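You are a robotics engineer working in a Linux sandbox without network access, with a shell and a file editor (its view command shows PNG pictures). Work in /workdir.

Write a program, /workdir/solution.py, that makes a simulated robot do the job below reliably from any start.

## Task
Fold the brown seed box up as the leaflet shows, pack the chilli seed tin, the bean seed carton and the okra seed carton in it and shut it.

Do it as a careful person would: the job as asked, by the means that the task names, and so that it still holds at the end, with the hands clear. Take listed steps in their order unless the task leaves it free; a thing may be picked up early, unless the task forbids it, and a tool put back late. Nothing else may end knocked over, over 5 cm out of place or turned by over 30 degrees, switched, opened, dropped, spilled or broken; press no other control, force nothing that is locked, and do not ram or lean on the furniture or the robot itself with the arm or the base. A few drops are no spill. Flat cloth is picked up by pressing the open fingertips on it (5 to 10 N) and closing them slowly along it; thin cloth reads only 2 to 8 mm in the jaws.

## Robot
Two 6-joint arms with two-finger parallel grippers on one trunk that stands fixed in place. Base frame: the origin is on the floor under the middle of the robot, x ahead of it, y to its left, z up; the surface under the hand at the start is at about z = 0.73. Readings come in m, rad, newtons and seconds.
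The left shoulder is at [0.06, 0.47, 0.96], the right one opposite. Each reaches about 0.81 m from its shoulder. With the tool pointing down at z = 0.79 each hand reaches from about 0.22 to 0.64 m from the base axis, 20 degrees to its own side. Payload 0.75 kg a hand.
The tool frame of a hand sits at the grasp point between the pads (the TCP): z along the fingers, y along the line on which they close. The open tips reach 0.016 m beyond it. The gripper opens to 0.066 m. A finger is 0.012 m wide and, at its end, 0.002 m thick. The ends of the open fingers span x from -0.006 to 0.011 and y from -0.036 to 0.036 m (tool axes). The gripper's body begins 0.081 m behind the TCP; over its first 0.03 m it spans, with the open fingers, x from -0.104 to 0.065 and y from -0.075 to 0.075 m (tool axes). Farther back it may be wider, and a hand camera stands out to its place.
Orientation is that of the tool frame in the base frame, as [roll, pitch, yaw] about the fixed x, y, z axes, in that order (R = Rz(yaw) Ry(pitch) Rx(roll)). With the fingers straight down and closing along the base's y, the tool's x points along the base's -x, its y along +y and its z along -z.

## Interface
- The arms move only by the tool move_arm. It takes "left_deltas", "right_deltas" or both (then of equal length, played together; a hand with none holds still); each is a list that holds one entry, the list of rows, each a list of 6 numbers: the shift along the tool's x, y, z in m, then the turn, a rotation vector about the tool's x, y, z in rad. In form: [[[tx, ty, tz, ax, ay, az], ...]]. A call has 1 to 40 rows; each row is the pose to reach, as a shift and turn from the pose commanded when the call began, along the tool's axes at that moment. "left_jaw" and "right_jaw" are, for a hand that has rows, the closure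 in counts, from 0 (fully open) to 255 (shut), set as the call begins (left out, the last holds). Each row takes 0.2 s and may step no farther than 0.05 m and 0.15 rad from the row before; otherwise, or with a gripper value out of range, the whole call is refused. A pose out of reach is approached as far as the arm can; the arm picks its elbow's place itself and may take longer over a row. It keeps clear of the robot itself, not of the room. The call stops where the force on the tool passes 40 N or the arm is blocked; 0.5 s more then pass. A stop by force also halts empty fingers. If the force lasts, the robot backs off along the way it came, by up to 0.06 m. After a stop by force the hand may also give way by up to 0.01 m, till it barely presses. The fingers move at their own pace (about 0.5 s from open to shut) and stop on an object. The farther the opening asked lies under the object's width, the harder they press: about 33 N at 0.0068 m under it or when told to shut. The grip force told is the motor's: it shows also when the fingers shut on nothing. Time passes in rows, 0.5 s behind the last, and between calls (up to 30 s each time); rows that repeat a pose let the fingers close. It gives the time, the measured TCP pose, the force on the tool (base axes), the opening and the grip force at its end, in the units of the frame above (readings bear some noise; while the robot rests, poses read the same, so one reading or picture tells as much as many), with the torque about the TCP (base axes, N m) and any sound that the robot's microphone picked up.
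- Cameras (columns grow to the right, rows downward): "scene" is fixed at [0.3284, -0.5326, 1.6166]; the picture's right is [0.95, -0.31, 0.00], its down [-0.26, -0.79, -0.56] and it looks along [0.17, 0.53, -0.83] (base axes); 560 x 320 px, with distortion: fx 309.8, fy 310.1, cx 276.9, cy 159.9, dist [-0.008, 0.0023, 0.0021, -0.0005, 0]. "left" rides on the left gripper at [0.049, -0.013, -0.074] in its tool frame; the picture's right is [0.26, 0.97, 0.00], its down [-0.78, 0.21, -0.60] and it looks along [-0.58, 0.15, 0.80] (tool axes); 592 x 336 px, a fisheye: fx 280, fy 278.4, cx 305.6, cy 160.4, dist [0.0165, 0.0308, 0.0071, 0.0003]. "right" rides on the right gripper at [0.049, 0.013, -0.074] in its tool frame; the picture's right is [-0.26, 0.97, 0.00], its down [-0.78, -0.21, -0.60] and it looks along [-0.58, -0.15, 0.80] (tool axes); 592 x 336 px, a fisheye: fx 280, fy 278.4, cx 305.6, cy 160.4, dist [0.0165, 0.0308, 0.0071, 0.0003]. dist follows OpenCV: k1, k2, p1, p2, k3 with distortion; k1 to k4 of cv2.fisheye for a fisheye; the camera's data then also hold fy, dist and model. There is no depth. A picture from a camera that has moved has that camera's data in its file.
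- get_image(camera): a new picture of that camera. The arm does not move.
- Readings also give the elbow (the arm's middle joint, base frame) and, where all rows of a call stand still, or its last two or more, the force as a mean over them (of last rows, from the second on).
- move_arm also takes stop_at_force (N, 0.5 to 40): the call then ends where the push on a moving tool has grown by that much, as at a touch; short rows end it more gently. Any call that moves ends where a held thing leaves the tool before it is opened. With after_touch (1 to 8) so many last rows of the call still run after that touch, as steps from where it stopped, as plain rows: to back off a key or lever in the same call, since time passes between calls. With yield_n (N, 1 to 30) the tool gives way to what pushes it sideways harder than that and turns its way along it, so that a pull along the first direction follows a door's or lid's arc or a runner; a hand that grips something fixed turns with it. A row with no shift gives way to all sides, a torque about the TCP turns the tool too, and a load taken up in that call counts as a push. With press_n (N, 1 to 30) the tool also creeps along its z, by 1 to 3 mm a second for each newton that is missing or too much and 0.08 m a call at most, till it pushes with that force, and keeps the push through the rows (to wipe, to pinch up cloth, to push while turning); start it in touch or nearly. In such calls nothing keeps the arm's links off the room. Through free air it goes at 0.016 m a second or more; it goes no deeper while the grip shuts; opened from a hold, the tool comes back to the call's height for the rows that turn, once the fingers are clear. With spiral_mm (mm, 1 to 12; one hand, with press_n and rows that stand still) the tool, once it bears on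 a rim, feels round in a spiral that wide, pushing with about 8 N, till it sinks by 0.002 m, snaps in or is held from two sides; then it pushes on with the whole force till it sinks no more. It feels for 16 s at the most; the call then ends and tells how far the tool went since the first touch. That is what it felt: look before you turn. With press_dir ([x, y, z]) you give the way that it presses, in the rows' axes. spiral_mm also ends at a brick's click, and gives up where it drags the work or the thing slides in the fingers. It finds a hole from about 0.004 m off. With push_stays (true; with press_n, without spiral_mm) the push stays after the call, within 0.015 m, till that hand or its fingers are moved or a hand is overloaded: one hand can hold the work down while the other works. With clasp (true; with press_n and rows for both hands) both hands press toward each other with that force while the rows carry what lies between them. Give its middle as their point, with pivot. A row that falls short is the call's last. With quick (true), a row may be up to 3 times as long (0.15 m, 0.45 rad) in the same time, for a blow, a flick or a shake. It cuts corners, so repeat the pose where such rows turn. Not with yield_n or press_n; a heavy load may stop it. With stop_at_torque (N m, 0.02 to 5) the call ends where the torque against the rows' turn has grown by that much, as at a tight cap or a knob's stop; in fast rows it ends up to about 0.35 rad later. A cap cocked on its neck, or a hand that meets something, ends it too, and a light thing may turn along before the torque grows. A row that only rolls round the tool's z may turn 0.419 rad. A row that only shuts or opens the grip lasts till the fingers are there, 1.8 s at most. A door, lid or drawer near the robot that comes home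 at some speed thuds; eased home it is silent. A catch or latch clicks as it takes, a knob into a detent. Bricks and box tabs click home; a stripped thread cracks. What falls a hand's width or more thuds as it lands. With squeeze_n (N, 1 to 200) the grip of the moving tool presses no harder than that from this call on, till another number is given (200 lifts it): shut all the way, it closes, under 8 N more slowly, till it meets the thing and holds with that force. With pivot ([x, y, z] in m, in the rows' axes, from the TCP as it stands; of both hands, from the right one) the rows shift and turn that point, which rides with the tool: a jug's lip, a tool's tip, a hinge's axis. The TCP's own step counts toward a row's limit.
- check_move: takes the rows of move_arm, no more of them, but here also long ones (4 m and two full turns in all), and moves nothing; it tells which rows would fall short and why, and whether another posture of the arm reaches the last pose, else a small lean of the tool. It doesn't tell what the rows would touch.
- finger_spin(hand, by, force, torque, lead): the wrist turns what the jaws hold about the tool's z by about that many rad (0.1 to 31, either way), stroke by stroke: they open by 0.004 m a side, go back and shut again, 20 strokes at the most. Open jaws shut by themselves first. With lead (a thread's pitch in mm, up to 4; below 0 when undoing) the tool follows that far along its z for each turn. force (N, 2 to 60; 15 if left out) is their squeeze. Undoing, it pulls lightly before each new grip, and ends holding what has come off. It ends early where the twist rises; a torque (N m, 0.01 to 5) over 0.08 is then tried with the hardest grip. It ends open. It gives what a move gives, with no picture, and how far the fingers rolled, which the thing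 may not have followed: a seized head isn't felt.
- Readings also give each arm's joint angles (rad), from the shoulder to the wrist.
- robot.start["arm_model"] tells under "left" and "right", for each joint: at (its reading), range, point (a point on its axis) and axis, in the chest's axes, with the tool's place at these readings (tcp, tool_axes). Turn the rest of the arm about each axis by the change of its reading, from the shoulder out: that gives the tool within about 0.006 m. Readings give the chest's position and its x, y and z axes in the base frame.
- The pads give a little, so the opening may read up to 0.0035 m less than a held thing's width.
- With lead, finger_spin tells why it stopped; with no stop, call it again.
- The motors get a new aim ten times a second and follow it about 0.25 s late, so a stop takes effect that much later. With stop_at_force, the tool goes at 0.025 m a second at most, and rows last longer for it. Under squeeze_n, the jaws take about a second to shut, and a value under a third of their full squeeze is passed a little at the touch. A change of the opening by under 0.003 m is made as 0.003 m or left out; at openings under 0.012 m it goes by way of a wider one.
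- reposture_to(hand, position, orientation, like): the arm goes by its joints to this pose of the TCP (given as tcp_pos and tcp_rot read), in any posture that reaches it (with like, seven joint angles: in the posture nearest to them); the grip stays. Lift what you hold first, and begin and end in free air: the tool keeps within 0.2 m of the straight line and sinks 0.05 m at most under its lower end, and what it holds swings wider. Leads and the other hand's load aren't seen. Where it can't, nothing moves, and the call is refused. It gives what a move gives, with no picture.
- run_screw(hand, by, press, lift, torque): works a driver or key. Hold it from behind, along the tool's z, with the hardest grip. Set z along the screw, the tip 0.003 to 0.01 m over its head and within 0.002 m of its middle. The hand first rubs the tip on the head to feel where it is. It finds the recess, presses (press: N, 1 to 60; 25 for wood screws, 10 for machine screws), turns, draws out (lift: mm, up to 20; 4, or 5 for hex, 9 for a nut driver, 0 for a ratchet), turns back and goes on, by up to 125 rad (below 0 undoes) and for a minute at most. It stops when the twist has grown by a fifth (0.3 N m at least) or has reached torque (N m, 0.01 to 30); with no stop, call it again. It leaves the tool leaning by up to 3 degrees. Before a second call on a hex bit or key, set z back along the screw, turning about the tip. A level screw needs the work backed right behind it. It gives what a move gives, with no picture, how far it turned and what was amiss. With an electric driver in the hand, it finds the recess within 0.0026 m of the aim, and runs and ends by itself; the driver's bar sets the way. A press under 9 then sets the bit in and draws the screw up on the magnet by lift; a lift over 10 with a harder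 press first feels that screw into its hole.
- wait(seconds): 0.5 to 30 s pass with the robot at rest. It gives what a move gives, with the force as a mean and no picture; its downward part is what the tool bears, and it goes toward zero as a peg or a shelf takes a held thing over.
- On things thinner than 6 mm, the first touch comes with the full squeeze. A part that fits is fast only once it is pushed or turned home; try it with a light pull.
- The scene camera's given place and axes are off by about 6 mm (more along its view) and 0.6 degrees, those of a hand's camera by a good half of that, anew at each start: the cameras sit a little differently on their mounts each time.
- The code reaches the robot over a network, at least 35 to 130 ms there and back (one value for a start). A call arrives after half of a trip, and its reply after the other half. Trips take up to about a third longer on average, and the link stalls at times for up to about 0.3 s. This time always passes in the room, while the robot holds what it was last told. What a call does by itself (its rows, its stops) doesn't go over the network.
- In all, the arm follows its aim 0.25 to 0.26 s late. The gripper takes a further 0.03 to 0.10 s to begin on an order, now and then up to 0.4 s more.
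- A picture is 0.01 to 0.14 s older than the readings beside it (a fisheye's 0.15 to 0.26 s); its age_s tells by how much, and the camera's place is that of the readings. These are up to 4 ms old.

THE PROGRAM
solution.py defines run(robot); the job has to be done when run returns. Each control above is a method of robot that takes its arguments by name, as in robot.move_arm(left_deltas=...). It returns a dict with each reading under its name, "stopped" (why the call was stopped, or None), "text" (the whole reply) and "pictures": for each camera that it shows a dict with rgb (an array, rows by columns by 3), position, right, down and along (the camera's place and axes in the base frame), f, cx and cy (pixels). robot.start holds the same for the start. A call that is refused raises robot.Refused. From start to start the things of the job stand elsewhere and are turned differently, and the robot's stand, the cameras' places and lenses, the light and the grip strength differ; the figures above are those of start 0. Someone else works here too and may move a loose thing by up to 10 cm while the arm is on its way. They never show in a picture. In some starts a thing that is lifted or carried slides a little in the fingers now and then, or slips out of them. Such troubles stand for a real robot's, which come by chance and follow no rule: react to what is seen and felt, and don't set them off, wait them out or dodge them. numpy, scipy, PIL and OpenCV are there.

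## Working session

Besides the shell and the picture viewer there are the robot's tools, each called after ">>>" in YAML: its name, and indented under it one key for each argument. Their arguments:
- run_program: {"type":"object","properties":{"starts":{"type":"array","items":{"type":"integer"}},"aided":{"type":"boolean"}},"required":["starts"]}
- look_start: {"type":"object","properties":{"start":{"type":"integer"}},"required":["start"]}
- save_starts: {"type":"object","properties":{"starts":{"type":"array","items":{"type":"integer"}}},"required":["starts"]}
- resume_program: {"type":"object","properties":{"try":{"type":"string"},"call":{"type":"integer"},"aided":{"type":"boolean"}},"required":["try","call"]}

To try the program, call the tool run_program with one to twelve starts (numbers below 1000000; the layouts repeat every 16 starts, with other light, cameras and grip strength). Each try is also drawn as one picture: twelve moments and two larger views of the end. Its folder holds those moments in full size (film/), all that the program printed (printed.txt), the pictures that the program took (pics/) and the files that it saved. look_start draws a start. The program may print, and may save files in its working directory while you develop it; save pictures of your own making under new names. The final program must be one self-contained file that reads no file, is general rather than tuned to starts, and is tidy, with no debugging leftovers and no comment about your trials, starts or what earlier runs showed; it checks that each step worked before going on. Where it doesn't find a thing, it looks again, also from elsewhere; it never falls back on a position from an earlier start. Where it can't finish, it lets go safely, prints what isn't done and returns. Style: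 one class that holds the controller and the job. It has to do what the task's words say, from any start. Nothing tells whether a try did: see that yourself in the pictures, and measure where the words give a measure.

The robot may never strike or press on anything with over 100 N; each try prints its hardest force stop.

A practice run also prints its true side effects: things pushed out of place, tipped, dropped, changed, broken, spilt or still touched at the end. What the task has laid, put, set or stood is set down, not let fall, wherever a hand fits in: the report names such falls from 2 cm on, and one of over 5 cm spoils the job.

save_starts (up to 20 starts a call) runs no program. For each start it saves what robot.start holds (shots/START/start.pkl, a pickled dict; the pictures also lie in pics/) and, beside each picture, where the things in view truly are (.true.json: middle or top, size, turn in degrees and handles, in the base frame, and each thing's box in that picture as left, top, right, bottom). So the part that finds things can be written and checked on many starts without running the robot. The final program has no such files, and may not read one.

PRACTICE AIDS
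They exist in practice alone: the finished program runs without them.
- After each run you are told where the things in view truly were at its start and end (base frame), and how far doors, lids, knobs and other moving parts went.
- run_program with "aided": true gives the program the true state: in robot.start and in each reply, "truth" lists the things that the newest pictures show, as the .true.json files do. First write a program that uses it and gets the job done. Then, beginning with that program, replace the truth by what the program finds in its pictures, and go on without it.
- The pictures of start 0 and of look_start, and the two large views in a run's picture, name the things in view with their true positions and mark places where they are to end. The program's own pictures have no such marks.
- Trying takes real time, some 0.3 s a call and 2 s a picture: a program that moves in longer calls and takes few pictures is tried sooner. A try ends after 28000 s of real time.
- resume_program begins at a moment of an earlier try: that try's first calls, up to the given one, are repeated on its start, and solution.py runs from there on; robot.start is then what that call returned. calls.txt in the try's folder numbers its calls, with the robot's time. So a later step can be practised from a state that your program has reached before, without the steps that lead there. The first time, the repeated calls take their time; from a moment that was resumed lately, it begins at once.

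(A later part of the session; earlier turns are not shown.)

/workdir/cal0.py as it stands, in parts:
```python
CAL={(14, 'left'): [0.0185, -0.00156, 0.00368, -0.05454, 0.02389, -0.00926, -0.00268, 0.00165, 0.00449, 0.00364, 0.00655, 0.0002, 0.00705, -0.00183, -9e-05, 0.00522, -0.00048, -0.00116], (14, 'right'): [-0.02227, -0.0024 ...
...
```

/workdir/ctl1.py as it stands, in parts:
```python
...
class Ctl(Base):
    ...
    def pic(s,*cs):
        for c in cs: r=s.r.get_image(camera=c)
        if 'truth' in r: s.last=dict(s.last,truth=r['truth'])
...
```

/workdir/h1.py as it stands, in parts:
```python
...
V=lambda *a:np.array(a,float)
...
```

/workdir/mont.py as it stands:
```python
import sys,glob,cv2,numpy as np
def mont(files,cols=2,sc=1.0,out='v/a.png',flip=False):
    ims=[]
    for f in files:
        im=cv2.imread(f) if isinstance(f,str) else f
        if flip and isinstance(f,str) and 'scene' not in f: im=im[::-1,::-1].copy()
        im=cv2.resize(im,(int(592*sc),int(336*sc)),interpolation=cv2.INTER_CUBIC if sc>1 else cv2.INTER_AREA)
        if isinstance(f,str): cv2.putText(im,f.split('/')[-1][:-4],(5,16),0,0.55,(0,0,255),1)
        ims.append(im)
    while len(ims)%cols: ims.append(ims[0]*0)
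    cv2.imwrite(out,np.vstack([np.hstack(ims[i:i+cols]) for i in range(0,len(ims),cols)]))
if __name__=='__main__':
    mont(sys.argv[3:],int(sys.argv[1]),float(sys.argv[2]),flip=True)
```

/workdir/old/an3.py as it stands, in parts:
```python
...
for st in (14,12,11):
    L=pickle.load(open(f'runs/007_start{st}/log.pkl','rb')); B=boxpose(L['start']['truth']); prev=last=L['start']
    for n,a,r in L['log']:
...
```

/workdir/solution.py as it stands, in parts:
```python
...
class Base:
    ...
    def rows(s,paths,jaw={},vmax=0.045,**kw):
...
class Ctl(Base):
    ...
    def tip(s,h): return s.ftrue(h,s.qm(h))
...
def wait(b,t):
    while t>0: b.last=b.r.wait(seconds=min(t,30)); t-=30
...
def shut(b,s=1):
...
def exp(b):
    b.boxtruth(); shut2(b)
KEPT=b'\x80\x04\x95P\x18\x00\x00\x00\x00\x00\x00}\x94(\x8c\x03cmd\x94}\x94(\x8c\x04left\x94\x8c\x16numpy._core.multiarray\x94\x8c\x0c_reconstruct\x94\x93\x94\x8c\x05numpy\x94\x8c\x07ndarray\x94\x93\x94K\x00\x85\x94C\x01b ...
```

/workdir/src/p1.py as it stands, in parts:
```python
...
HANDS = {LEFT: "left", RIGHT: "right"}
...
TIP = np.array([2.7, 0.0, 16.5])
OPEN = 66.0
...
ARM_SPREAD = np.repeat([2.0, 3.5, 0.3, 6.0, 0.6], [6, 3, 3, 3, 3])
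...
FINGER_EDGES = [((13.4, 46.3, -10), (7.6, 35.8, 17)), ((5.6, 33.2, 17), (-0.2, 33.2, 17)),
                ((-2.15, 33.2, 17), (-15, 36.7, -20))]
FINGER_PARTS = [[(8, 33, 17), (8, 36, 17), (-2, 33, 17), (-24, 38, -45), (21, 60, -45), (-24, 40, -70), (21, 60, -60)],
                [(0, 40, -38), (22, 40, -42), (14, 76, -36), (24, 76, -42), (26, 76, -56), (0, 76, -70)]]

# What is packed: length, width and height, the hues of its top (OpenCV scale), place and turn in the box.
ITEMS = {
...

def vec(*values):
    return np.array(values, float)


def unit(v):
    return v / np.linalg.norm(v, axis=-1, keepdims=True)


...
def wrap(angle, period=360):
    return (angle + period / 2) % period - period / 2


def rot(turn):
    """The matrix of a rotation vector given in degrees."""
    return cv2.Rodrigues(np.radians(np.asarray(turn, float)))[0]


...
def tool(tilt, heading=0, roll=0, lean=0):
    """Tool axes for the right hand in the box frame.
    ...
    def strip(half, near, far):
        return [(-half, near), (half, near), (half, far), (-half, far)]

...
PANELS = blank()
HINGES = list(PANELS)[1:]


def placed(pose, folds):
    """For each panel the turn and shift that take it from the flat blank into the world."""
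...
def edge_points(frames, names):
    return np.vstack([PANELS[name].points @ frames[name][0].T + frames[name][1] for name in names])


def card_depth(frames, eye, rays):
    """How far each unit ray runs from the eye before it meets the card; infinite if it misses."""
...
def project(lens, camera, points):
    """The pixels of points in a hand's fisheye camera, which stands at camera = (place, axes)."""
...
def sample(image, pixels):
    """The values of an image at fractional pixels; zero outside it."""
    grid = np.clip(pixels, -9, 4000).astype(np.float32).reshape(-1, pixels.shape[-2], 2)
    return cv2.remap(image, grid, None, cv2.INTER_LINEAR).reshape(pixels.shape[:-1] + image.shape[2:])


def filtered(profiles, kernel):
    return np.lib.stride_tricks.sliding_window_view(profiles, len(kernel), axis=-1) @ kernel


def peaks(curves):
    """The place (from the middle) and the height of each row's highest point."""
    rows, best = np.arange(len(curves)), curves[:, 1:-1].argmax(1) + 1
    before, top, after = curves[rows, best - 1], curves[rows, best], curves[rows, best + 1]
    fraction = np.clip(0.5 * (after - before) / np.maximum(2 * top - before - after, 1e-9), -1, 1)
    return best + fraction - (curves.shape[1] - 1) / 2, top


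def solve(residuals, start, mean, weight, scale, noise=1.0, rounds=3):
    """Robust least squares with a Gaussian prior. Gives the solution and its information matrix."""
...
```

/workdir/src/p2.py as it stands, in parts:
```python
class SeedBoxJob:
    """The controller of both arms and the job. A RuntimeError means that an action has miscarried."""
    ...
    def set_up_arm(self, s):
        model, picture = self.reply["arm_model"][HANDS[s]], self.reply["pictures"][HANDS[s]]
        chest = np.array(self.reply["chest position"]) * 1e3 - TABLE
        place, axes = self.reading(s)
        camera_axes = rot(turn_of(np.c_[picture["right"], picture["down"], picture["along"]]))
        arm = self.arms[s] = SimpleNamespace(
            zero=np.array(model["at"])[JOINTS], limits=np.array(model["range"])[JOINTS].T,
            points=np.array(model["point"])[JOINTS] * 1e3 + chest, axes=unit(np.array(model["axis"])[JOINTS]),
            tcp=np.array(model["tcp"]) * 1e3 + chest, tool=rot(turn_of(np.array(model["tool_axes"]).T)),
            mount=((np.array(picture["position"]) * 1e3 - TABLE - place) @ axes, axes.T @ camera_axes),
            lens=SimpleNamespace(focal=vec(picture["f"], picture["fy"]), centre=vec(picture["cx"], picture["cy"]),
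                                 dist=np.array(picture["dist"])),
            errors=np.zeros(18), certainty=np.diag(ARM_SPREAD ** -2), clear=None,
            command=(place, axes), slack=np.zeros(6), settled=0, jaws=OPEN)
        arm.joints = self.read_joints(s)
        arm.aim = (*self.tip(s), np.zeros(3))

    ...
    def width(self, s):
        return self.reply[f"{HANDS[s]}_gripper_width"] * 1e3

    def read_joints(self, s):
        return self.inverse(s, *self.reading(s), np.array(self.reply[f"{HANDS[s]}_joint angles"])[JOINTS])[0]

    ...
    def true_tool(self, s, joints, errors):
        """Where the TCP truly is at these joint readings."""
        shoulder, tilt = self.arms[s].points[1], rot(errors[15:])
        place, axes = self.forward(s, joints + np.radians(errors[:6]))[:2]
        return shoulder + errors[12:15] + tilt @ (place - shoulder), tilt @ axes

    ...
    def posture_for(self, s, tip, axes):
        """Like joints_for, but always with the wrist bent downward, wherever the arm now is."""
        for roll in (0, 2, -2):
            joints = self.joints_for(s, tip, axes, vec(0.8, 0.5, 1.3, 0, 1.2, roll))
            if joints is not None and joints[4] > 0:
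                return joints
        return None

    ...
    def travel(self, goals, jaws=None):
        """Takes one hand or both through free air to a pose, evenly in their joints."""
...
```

```bash
cd /workdir && python3 - <<'E'
s=open('src/p1.py').read()
s=s.replace('''

def vec(*values):''','''
# The part of the table that is searched, as a map of square cells.
CELL = 4.0
GRID = np.stack(np.meshgrid(np.arange(0, 900, CELL), np.arange(-600, 600, CELL), 0, indexing="ij"), -1)[:, :, 0]


def vec(*values):''',1)
s=s.replace('''HINGES = list(PANELS)[1:]
''','''HINGES = list(PANELS)[1:]
EDGED = [name for name in HINGES if PANELS[name].points is not None]
''')
open('src/p1.py','w').write(s)
E
cat > src/p3.py <<'E'
    # ---------------------------------------------------------------- seeing

    def snap(self, s):
        """A picture of a hand's camera, with its brightness and its warmth (red over blue), both as logarithms."""
        rgb = np.asarray(self.robot.get_image(camera=HANDS[s])["pictures"][HANDS[s]]["rgb"], np.uint8)
        smooth = cv2.GaussianBlur(rgb.astype(np.float32), (0, 0), 0.7) + 8
        return SimpleNamespace(s=s, joints=self.read_joints(s), rgb=rgb, light=np.log(smooth.mean(2) + 8),
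                               warmth=np.log(smooth[..., 0] / smooth[..., 2]))

    def mount(self, s, error):
        place, axes = self.arms[s].mount
        return place + error[:3], rot(error[3:]) @ axes

    def camera(self, view, errors=None):
        errors = self.arms[view.s].errors if errors is None else errors
        tcp, axes = self.true_tool(view.s, view.joints, errors)
        place, turn = self.mount(view.s, errors[6:12])
        return tcp + axes @ place, axes @ turn

    def find_fingers(self, s, views):
        """Learns how the camera sits on the hand from the open fingers' outline, and which pixels they hide."""
        arm = self.arms[s]
        light = np.median([view.light for view in views if view.s == s], 0).astype(np.float32)
        edges = [np.multiply(edge, (1, side, 1))[::side] for edge in FINGER_EDGES for side in (1, -1)]
        points = np.vstack([np.linspace(a, b, 11)[1:-1] for a, b in edges])
        along = np.repeat([unit(b - a) for a, b in edges], 9, 0)
        error, prior = np.zeros(6), np.diag(ARM_SPREAD[6:12] ** -2)
        for reach in (22, 16, 10, 6, 4):
            pixels = project(arm.lens, self.mount(s, error), points)
            across = unit(project(arm.lens, self.mount(s, error), points + along) - pixels)[:, ::-1] * (-1, 1)
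            profiles = sample(light, pixels[:, None] + across[:, None] * np.arange(-reach - 2, reach + 3)[:, None])
            offsets = peaks(filtered(profiles if reach > 6 else np.exp(profiles), vec(-1, -2, 0, 2, 1)))[0]
            error, information = solve(
                lambda e: ((project(arm.lens, self.mount(s, e), points) - pixels) * across).sum(1) - offsets,
                error, 0, prior, reach / 8)
        arm.errors[6:12], arm.certainty[6:12, 6:12] = error, information
        hidden = np.zeros(light.shape, np.uint8)
        for part, side in itertools.product(FINGER_PARTS, (1, -1)):
            corners = np.multiply(part, (1, side, 1))
            pixels = project(arm.lens, self.mount(s, error), (corners + corners[:, None]).reshape(-1, 3) / 2)
            cv2.fillConvexPoly(hidden, cv2.convexHull(pixels.astype(np.int32)), 1)
        arm.clear = 1 - cv2.dilate(hidden, np.ones((9, 9))).astype(np.float32)

    def develop(self, view):
        """Adds the view's pixels for the table's map, and how much each pixel looks like card (-1 to 1)."""
        arm = self.arms[view.s]
        view.cells = project(arm.lens, self.camera(view), GRID)
        view.seen = sample(arm.clear, view.cells) > 0.99
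        table = view.seen & (np.abs(GRID[..., 0] - 480) < 180) & (np.abs(GRID[..., 1]) < 480)
        view.card = np.clip((view.warmth - np.percentile(sample(view.warmth, view.cells)[table], 35)) / 0.16 - 1, -1, 1)
        view.layers = np.dstack([view.light, view.warmth, view.card, arm.clear]).astype(np.float32)

    def search(self, views, yaws):
        """Finds the box roughly: where its shadows, cast from the cameras onto the table, best cover card."""
        frames, span = placed(self.pose, self.folds), 100
        steps = np.arange(-span, span + 1) * CELL
        patch = np.stack(np.meshgrid(steps + self.pose[0], steps + self.pose[1], 0, indexing="ij"), -1).reshape(-1, 3)
        pairs = []
        for view in views:
            eye = self.camera(view)[0]
            shadow = np.isfinite(card_depth(frames, eye, unit(patch - eye))).reshape(len(steps), -1).astype(np.float32)
            pairs.append((np.pad(sample(view.layers, view.cells)[..., 2] * view.seen, span),
                          2 * shadow - cv2.dilate(shadow, np.ones((17, 17)))))
        found = []
        for yaw in yaws:
            turn = cv2.getRotationMatrix2D((span, span), float(yaw - self.pose[2]), 1)
            score = sum(cv2.matchTemplate(card, cv2.warpAffine(shape, turn, shape.shape), cv2.TM_CCORR)
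                        for card, shape in pairs)
            found.append((score.max(), *GRID.reshape(-1, 3)[score.argmax(), :2], yaw))
        self.pose = vec(*max(found)[1:])

    def match(self, view, camera, frames, names, reach):
        """Seeks the named panels' edges across themselves, up to reach pixels from where they should be.

        Far searches follow only the outline against the table. Gives, for each point that is in sight,
        its pixel, the way across, how far that way the edge lies and how distinct it is (0 to 1).
        """
        lens, eye = self.arms[view.s].lens, camera[0]
        points = edge_points(frames, names)
        outward = np.vstack([PANELS[name].normals @ frames[name][0].T for name in names])
        face = np.vstack([np.tile(frames[name][0][:, 2], (len(PANELS[name].cut), 1)) for name in names])
        cut = np.concatenate([PANELS[name].cut for name in names])
        rays, along = unit(points - eye), np.cross(face, outward)
        away = unit(np.cross(rays, along))
        away *= np.sign((away * outward).sum(1))[:, None]
        rim = cut & ((outward * rays).sum(1) < 0)
        shown = points + away * np.where(cut, ~rim * np.abs((away * face).sum(1)), 1)[:, None] * 1.5
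        outline = np.isinf(card_depth(frames, eye, unit(points + 4 * away - eye)))
        outline &= np.isinf(card_depth(frames, eye, unit(points + 11 * away - eye)))
        in_sight = card_depth(frames, eye, unit(points + 2 * away - eye)) > np.linalg.norm(points - eye, axis=1) + 4

        pixels = project(lens, camera, shown)
        lengthwise = project(lens, camera, shown + along) - pixels
        across = unit(lengthwise)[:, ::-1] * (-1, 1)
        across *= np.sign(((project(lens, camera, shown + away) - pixels) * across).sum(1))[:, None]
        lines = pixels[:, None] + across[:, None] * np.arange(-reach - 4, reach + 5)[:, None]
        strips = sample(view.layers, lines + lengthwise[:, None] * np.linspace(-3, 3, 5)[:, None, None, None])
        card, clear = strips[..., 2].mean(0), filtered(strips[..., 3].min(0), np.ones(9)) > 8.9
        inner, outer = (filtered(card, vec(1, 1, 1, 0, 0, 0, 0, 0, 0)[::way] / 3) for way in (1, -1))
        if reach > 6:
            response = (inner - outer) / 2 * outline[:, None]
            nearness = 1 - 0.3 * np.linspace(-1, 1, 2 * reach + 1) ** 2
            offsets, strength = peaks(response * clear * nearness)
        else:
            change = np.hypot(np.diff(strips[..., 0]), 1.5 * np.diff(strips[..., 1].mean(0))).mean(0)
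            response = filtered(change, vec(0.1, 0.4, 0.8, 1, 1, 0.8, 0.4, 0.1)) / 0.45 - 0.15
            fitting = np.clip(np.where(outline[:, None], inner - outer, np.minimum(inner, outer) + 1), 0, 1)
            offsets, strength = peaks(response * fitting * clear)
        index = np.flatnonzero(in_sight & (cut | outline) & clear[:, reach])
        return SimpleNamespace(index=index, pixels=project(lens, camera, points[index]), across=across[index],
                               offsets=offsets[index], strength=np.clip(strength[index], 0, 1))

    def fit(self, views, reaches, loose=(), calibrate=False):
        """Refines the box's pose and the loose hinges, and on request the arms' errors, on the edges seen.

        Gives the share of the edges in sight that then lie where they should.
        """
        free = np.arange(18) if calibrate else np.arange(12, 15)
        if calibrate:
            priors = [arm.certainty for arm in self.arms.values()]
        else:
            priors = [np.eye(3) / 0.7 ** 2] * 2
        weight = block_diag(np.eye(3) / 30 ** 2, np.eye(len(loose)) / 4 ** 2, *priors)
        x = mean = np.concatenate([self.pose, [self.folds[name] for name in loose]]
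                                  + [arm.errors[free] for arm in self.arms.values()])

        def unpack(values):
            errors = {s: arm.errors.copy() for s, arm in self.arms.items()}
            for s, part in zip(errors, values[3 + len(loose):].reshape(2, -1)):
                errors[s][free] = part
            return values[:3], {**self.folds, **dict(zip(loose, values[3:]))}, errors

        def scene(values):
            pose, folds, errors = unpack(values)
            return placed(pose, folds), [self.camera(view, errors[view.s]) for view in views]

        def misses(values):
            frames, cameras = scene(values)
            points = edge_points(frames, EDGED)
            return np.concatenate([
                ((project(self.arms[view.s].lens, camera, points[m.index]) - m.pixels) * m.across).sum(1) - m.offsets
                for view, camera, m in zip(views, cameras, matches)])

        for reach in reaches:
            frames, cameras = scene(x)
            matches = [self.match(view, camera, frames, EDGED, reach) for view, camera in zip(views, cameras)]
            distinct = np.concatenate([m.strength for m in matches]) > 0.3
            x = solve(lambda values: misses(values)[distinct], x, mean, weight, max(0.8, reach / 4), noise=2)[0]
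        self.pose, self.folds, errors = unpack(x)
        if calibrate:
            for s, arm in self.arms.items():
                arm.errors = errors[s]
        return np.sum(distinct & (np.abs(misses(x)) < 2)) / max(len(distinct), 40)

    def scan(self, views, hinge, low, high):
        """Sets a hinge to the angle at which the edges beyond it show best."""
        beyond = [hinge]
        for name in HINGES:
            beyond += [name] * (PANELS[name].parent in beyond)
        names = [name for name in beyond if name in EDGED]
        cameras = [self.camera(view) for view in views]
        angles, scores = np.arange(low, high + 1, 2.0), []
        for angle in angles:
            frames = placed(self.pose, {**self.folds, hinge: angle})
            strength = np.concatenate([self.match(view, camera, frames, names, 3).strength
                                       for view, camera in zip(views, cameras)])
            scores.append((strength - 0.4).sum() / (len(strength) + 15))
        self.folds[hinge] = angles[np.argmax(np.convolve(np.pad(scores, 1, "edge"), [1, 2, 1], "valid"))]

E
cat > off.py <<'E'
"""offline helpers"""
import pickle,glob,sys,time,numpy as np
exec(''.join(open(f).read() for f in sorted(glob.glob('/workdir/src/p?.py'))))
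from mont import mont
np.set_printoptions(precision=2,suppress=True,linewidth=200)
class Fake:
    Refused=KeyError
    def __init__(s,start): s.start=start
    def get_image(s,camera): return {'pictures':{camera:{'rgb':s.rgb}}}
def mkview(j,s,rgb,joints=None):
    j.robot.rgb=rgb; v=SeedBoxJob.snap(j,s)
    if joints is not None: v.joints=joints
    return v
def overlay(j,v,sc=1,reach=3):
    im=cv2.resize(v.rgb[...,::-1],None,fx=sc,fy=sc,interpolation=cv2.INTER_CUBIC)
    m=j.match(v,j.camera(v),placed(j.pose,j.folds),EDGED,reach)
    for p,a,o,st in zip(m.pixels,m.across,m.offsets,m.strength):
        cv2.circle(im,tuple(((p+.5)*sc*8-4).astype(int)),10,(0,255,0) if st>.3 and abs(o)<2 else (0,0,255),-1,cv2.LINE_AA,3)
    cs=cv2.findContours((cv2.resize(j.arms[v.s].clear,None,fx=sc,fy=sc)<.5).astype(np.uint8),0,1)[0]; cv2.drawContours(im,cs,-1,(255,128,0))
    return im[::-1,::-1].copy()
E
cat > t1.py <<'E'
from off import *
exec(open('cal0.py').read())
for st in (14,12,11):
    L=pickle.load(open(f'runs/007_start{st}/log.pkl','rb')); j=SeedBoxJob(Fake(L['start'])); V=[]
    for n,a,o in L['log']:
        if n!='get_image': j.reply=o
        elif a['camera']!='scene': V.append(mkview(j,1 if a['camera']=='right' else -1,o['pictures'][a['camera']]['rgb']))
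    for sub in (0,1):
        W=V[sub::4]; t=time.time(); j=SeedBoxJob(Fake(L['start']))
        for s in HANDS: j.find_fingers(s,W)
        for v in W: j.develop(v)
        j.pose=vec(400,0,0); j.search(W,range(0,360,6)); p0=j.pose; t1=time.time()
        q=j.fit(W,(40,28,18,10,5,3),calibrate=True)
        print(st,p0,j.pose,round(q,2),round(t1-t,1),round(time.time()-t1,1))
        for s in HANDS:
            c=np.array(CAL[st,HANDS[s]])*np.repeat([57.3,1e3,57.3,1e3,57.3],[6,3,3,3,3]); E=[]
            for p,R in (((140,0,0),tool(40)),((0,-70,20),tool(14,0,90)),((100,200,0),tool(48))):
                P=j.at(s,vec(*p),R,pose=(360,50,-108)); qq=j.posture_for(s,*P[:2]); a,A=j.true_tool(s,qq,c); E.append((a+A@TIP-P[0]).round(1))
            print('   ',*E)
    if st==12: mont([overlay(j,v) for v in W[1::4]],2,1)
E
python3 t1.py
```

```text
14 [376. -32. 276.] [353.66 -12.98 272.14] 0.9 1.7 2.0Traceback (most recent call last):
  File "/workdir/t1.py", line 18, in <module>
    P=j.at(s,vec(*p),R,pose=(360,50,-108)); qq=j.posture_for(s,*P[:2]); a,A=j.true_tool(s,qq,c); E.append((a+A@TIP-P[0]).round(1))
                                                                            ~~~~~~~~~~~^^^^^^^^
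  File "<string>", line 273, in true_tool
TypeError: unsupported operand type(s) for +: 'NoneType' and 'float'
```

View /workdir/v/a.png

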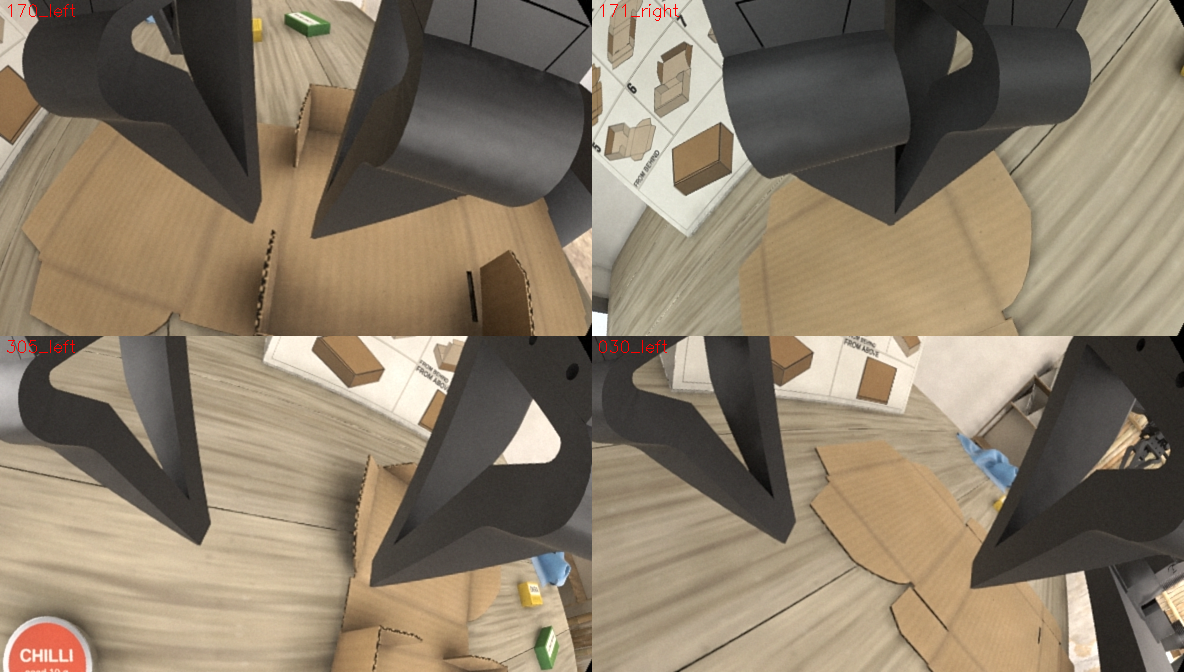

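```bash
cd /workdir && cat >> off.py <<'E'
def flatpose(T):
    T={t['name'].replace('brown seed box','').strip():t for t in T}
    M={'':(0,0),'right front ear':(115.7,-97.3),'left front ear':(-115.7,-97.3),'right back ear':(115.7,95),'left back ear':(-115.7,95),'right side':(115.7,0),'left side':(-115.7,0),'lid':(0,186.2),'lid flap':(0,272.2),'front wall':(0,-95.7),'back wall':(0,95.7),'inner wall':(0,-150.1),'wall top':(0,-123.2),'right lid wing':(105.2,189.1),'left lid wing':(-105.2,189.1)}
    a=np.array([complex(*M[n]) for n in M if n in T]);b=np.array([complex(*T[n]['centre'][:2])*1e3 for n in M if n in T])
    r=((b-b.mean())*(a-a.mean()).conj()).sum(); r/=abs(r); o=b.mean()-r*a.mean()
    return vec(o.real,o.imag,np.degrees(np.angle(r)))
E
python3 - <<'E'
s=open('/workdir/t1.py').read()
s=s.replace("((100,200,0),tool(48))","((60,150,0),tool(35))").replace("pose=(360,50,-108)","pose=j.pose-tp+(360,50,-108)").replace("(a+A@TIP-P[0])","(a+A@TIP-j.at(s,vec(*p),R,pose=(360,50,-108))[0])").replace("    for sub in","    tp=flatpose(pickle.load(open('layouts.pkl','rb'))[st].values())\n    for sub in")
open('/workdir/t1.py','w').write(s)
E
python3 t1.py
```

```text
14 [376. -32. 276.] [353.66 -12.98 272.14] 0.9 1.7 1.9
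    [-0.1  0.1  0.3] [ 0.4 -0.3  0.4] [0.7 0.6 0.2]
    [ 1.  -1.3  0.4] [ 1.1 -1.2  0.2] [ 0.8 -0.9  0.2]
14 [360. -40. 276.] [355.81 -12.58 271.96] 0.9 1.7 2.0
    [ 1.1  0.2 -0.5] [ 0.9  0.8 -0.3] [ 1.2 -0.  -0.6]
    [ 1.5 -0.1 -0.1] [ 1.8 -0.5  0.8] [ 1.6 -0.2 -0.2]
12 [412.  24. 198.] [423.46  28.22 195.99] 0.77 1.7 2.0
    [ 1.9  0.1 -0.4] [ 1.1  0.4 -0.8] [ 1.  -0.1 -0.4]
    [-1.3 -1.9 -0.2] [-0.9 -0.4  0. ] [-0.8 -0.2  0.9]
12 [412.  20. 198.] [422.89  27.7  196.26] 0.75 1.7 1.9
    [0.6 0.2 0.4] [ 0.5 -0.3  0. ] [0.5 0.5 0.3]
    [ 0.  -1.1  0.7] [-0.1 -1.2  1. ] [-0.1 -0.4  0.4]
11 [396.  80. 318.] [385.42  74.31 318.07] 0.87 1.7 2.0
    [-0.7 -1.4 -0.3] [-0.1 -1.3 -0.6] [ 0.1 -1.2 -0.6]
    [ 0.7  2.1 -0.2] [0.1 0.4 0.5] [ 0.3  0.6 -1.2]
11 [396.  76. 318.] [385.48  74.04 318.19] 0.84 1.7 2.0
    [-1.3 -2.4 -0.2] [-0.9 -2.3 -0.9] [-1.1 -1.8 -0.8]
    [ 1.1  2.  -0.9] [ 0.1  0.  -0.4] [ 0.5  1.  -1.5]
```

View /workdir/v/a.png

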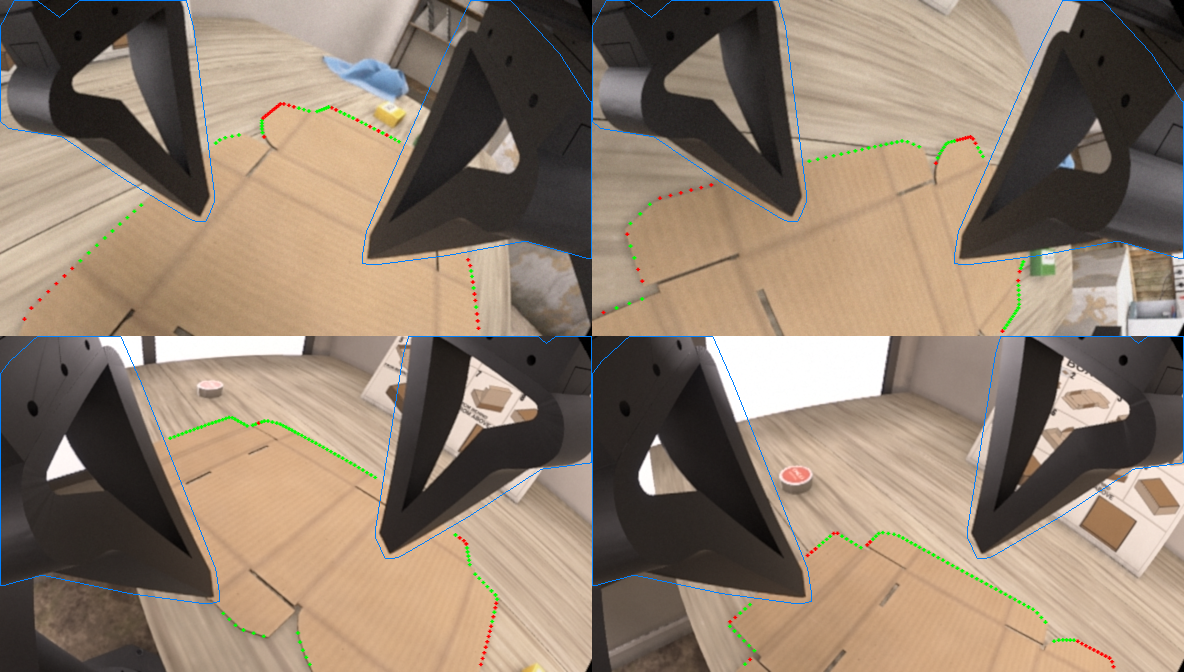

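```bash
cd /workdir && python3 - <<'E'
s=open('src/p1.py').read()
a=s.index('FINGER_PARTS'); b=s.index('# What is packed')
s=s[:a]+'''FINGER_PARTS = [[(8, 33, 17), (8, 36, 17), (-2, 33, 17), (-27, 38, -45), (21, 60, -45), (-34, 38, -80), (21, 60, -90)],
                [(0, 40, -38), (22, 40, -42), (14, 76, -36), (24, 76, -42), (27, 76, -90), (0, 76, -110)]]

'''+s[b:]
open('src/p1.py','w').write(s)
s=open('src/p3.py').read()
a=s.index("        view.card = np.clip"); b=s.index("    def search")
s=s[:a]+'''        wood, card = np.percentile(sample(view.warmth, view.cells)[table], (30, 95))
        contrast = np.clip(card - wood, 0.2, 0.42)
        card = np.clip(2 * (view.warmth - wood) / contrast - 1, -1, 1)
        view.layers = np.dstack([view.light / contrast, view.warmth / contrast, card, arm.clear]).astype(np.float32)

'''+s[b:]
s=s.replace("/ 0.45 - 0.15","/ 1.3 - 0.15")
open('src/p3.py','w').write(s)
E
cat > src/p4.py <<'E'
    def photograph(self, poses):
        """Takes the open hands to these poses and a picture with each."""
        self.travel(poses, dict.fromkeys(poses, OPEN))
        views = [self.snap(s) for s in poses]
        for view in views:
            if self.arms[view.s].clear is not None:
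                self.develop(view)
        return views

    def survey(self):
        """Looks over the whole table, finds the blank and learns roughly how far the arms' readings are off."""
        ahead = vec(0, 0, -90)
        stations = [((150, 270, 280), tool(0)), ((230, 300, 270), tool(0, lean=-20, roll=35)),
                    ((170, 400, 280), tool(0, lean=16)), ((130, 440, 250), tool(14, roll=-50, lean=8)),
                    ((130, 330, 250), tool(16, roll=-80, lean=-8)), ((130, 330, 230), tool(22, roll=10))]
        views = []
        for point, axes in stations:
            views += self.photograph({s: self.at(s, point, axes, pose=ahead) for s in HANDS})
        for s in HANDS:
            self.find_fingers(s, views)
        for view in views:
            self.develop(view)
        self.pose = vec(400, 0, 0)
        self.search(views, range(0, 360, 6))
        return self.fit(views, (40, 28, 18, 10, 5, 3), calibrate=True)

    def steps(self):
        return [("find the blank", self.survey)]

E
cat > src/p9.py <<'E'
    def run(self):
        steps = self.steps()
        for index, (_, step) in enumerate(steps):
            try:
                step()
            except RuntimeError as trouble:
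                self.let_go()
                print(f"Gave up, as {trouble}. Not done: {', '.join(name for name, _ in steps[index:])}.")
                return
        print("The box is folded, packed and shut.")


def run(robot):
    SeedBoxJob(robot).run()
E
cat > dev.py <<'E'


# ---- development harness
import pickle,sys,traceback,time
np.set_printoptions(precision=1,suppress=True,linewidth=200)
def tname(n): return n.replace('brown seed box','').strip().replace('lid wing','wing').replace('lid flap','flap')
def short(n): return ''.join(w[0] for w in n.split())
class Tap:
    def __init__(s,r,n): s._r=r; s.start=r.start; s.Refused=r.Refused; s.n=n; s.T={}; s.log=[]; s.note(r.start)
    def note(s,o):
        s.T.update({tname(t['name']):dict(t,n=s.n) for t in o.get('truth',[])})
    def __getattr__(s,name):
        def f(**a):
            s.n+=1; o=getattr(s._r,name)(**a); s.note(o)
            if name!='get_image':
                x=[l[:160] for l in o['text'].split('\n') if not l.startswith(('left_','right_','chest','time','truth','stops so far')) and 'allow' not in l]
                if x: print(f'  NOTE #{s.n}',x)
            return o
        return f
def truth_state(T,since=-1):
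    T={k:t for k,t in T.items() if t['n']>=since}
    f={k:T[k]['now'] for k in HINGES if k in T and 'now' in T[k]}
    if '' not in T: return None,f
    pose=vec(*np.array(T['']['centre'][:2])*1e3,T['']['yaw'])
    return pose,f
class Dev(SeedBoxJob):
    def snap(self,s):
        v=SeedBoxJob.snap(self,s); v.id=len(PICS)
        PICS.append(dict(s=s,joints=v.joints,png=cv2.imencode('.png',v.rgb)[1],n=self.robot.n,T=dict(self.robot.T),errors=self.arms[s].errors.copy())); return v
    def play(self,rows,jaws,settle,**k):
        try: SeedBoxJob.play(self,rows,jaws,settle,**k)
        finally:
            if self.pose is not None:
                who=[f.name for f in traceback.extract_stack() if f.name not in('play','move','go','travel','<lambda>')][-1]
                B=rot(Z*self.pose[2]); o=vec(*self.pose[:2],0); F=lambda v:','.join(f'{x:.0f}' for x in v); line=f'#{self.robot.n} {who}'
                for s in rows:
                    p=self.tip(s)[0]; line+=f" | {HANDS[s][0]} {F((p-o)@B)} e {F((p-rows[s][-1][0])@B)} F {F(np.array(self.reply[HANDS[s]+'_contact_force'])@B)} w{self.width(s):.0f}"
                tp,tf=truth_state(self.robot.T,self.robot.n)
                if tp is not None: line+=f" | box {F((vec(*tp[:2],0)-o)@B[:,:2])},{wrap(tp[2]-self.pose[2]):.0f} t{self.robot.T['']['tilt']:.0f}"
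                line+=' '+' '.join(f'{short(n)}={a:.0f}' for n,a in tf.items() if abs(a-SHOWN.get(n,0))>1.4 and not SHOWN.update({n:a}))
                TRACE.append(line)
    def compare(self,tag,since):
        tp,tf=truth_state(self.robot.T,since); o=f'  {tag} #{self.robot.n} {self.pose}'
        if tp is not None: o+=f' err {vec(*(self.pose-tp)[:2],wrap(self.pose[2]-tp[2]))}'
        for n,a in self.folds.items():
            if abs(a-SEEN.get(n,0))>1.5 or abs(a-tf.get(n,a))>3:
                SEEN[n]=a; o+=f' {short(n)}={a:.0f}'+(f'({tf[n]:.0f})' if n in tf else '')+('!' if abs(a-tf.get(n,a))>5 else '')
        print(o)
    def state(self): return {k:v for k,v in self.__dict__.items() if k not in('robot','reply','views')}
    def interpret(self,views,doubts):
        rec=dict(ids=[v.id for v in views],pose=self.pose.copy(),folds=dict(self.folds),doubts=doubts,n=self.robot.n); since=PICS[views[0].id]['n']
        q=SeedBoxJob.interpret(self,views,doubts); rec.update(out=(self.pose.copy(),dict(self.folds),q),truth=truth_state(self.robot.T,since)); LOOKS.append(rec)
        self.compare(f'look{len(LOOKS)-1} q{q:.2f}',since)
        if OPT.get('truth'): self.folds.update(rec['truth'][1]); q=max(0.9,self.fit(views,(10,5,3)))
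        return q
    def steps(self):
        def wrapped(i,name,f):
            def g():
                import zlib
                print(f'STEP {i} {name} #{self.robot.n} t={self.reply["time_s"]:.0f}'); open(f'keep{i}.pkl','wb').write(zlib.compress(pickle.dumps((i,self.robot.n,self.state()))))
                r=f()
                if r is not None: self.compare(f'-> {r}',-1)
            return name,g
        return [wrapped(i,*x) for i,x in enumerate(SeedBoxJob.steps(self))][OPT.get('first',0):OPT.get('last',99)+1]
def run(robot):
    global PICS,LOOKS,TRACE,SHOWN,SEEN
    import zlib
    PICS,LOOKS,TRACE,SHOWN,SEEN=[],[],[],{},{}
    if KEPT:
        i,n,st=pickle.loads(zlib.decompress(KEPT)); OPT['first']=i; j=Dev.__new__(Dev); j.__dict__.update(st); j.robot=Tap(robot,n); j.views=[]; j.wait(0.5)
    else: j=Dev(Tap(robot,0))
    o=sys.stdout; sys.stdout=open('out.txt','w')
    try: j.run()
    except Exception: traceback.print_exc(file=sys.stdout,limit=-4)
    finally:
        print('END',j.robot.n,j.reply['time_s'],' '.join(f'{short(n)}={a:.0f}' for n,a in truth_state(j.robot.T)[1].items() if abs(a)>1))
        sys.stdout.close(); sys.stdout=o; open('trace.txt','w').write('\n'.join(TRACE)+'\n')
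        pickle.dump(dict(pics=PICS,looks=LOOKS,state=j.state()),open('log.pkl','wb'))
E
cat > mk.py <<'E'
"""mk.py [final] [keep=runs/x/keepN.pkl] [last=N] [truth=1]"""
import sys,glob,pickle,zlib
src=''.join(open(f).read() for f in sorted(glob.glob('/workdir/src/p?.py')))
if 'final' not in sys.argv:
    o=dict(a.split('=') for a in sys.argv[1:]); k=o.pop('keep',None); K=open(k,'rb').read() if k else None
    if K: print('resume',k.split('/keep')[0],'call',pickle.loads(zlib.decompress(K))[1])
    src+=open('/workdir/dev.py').read()+f'OPT={ {a:eval(b) for a,b in o.items()} }\nKEPT={K!r}\n'
open('/workdir/solution.py','w').write(src); compile(src,'s','exec')
E
cat > t2.py <<'E'
from off import *
s=pickle.load(open('shots/3/start.pkl','rb')); j=SeedBoxJob(Fake(s))
def ph(poses):
    print([j.posture_for(s,*p[:2]) for s,p in poses.items()],poses[1][1][:,0]); return []
j.photograph=ph
try: j.survey()
except Exception as e: pass
E
python3 t2.py 2>/dev/null; python3 mk.py
```

```text
[array([0.98, 0.09, 1.58, 0.  , 1.48, 0.98]), array([0.98, 0.09, 1.57, 0.  , 1.48, 0.98])] [-1. -0.  0.]
[array([0.65, 0.14, 1.59, 0.21, 1.69, 1.25]), array([0.65, 0.14, 1.59, 0.21, 1.69, 1.25])] [-0.77  0.57  0.28]
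[array([ 0.81,  0.18,  1.47, -0.21,  1.3 ,  0.85]), array([ 0.81,  0.18,  1.47, -0.21,  1.3 ,  0.85])] [-0.96 -0.   -0.28]
[array([ 0.69,  0.35,  1.33,  0.11,  1.2 , -0.23]), array([ 0.69,  0.35,  1.33,  0.11,  1.2 , -0.23])] [-0.61 -0.74 -0.27]
[array([ 0.76,  0.2 ,  1.56,  0.31,  1.3 , -0.69]), array([ 0.76,  0.2 ,  1.56,  0.31,  1.3 , -0.69])] [-0.21 -0.95 -0.24]
[array([0.76, 0.1 , 1.78, 0.33, 1.01, 0.79]), array([0.76, 0.1 , 1.78, 0.33, 1.01, 0.79])] [-0.98  0.16  0.07]
```

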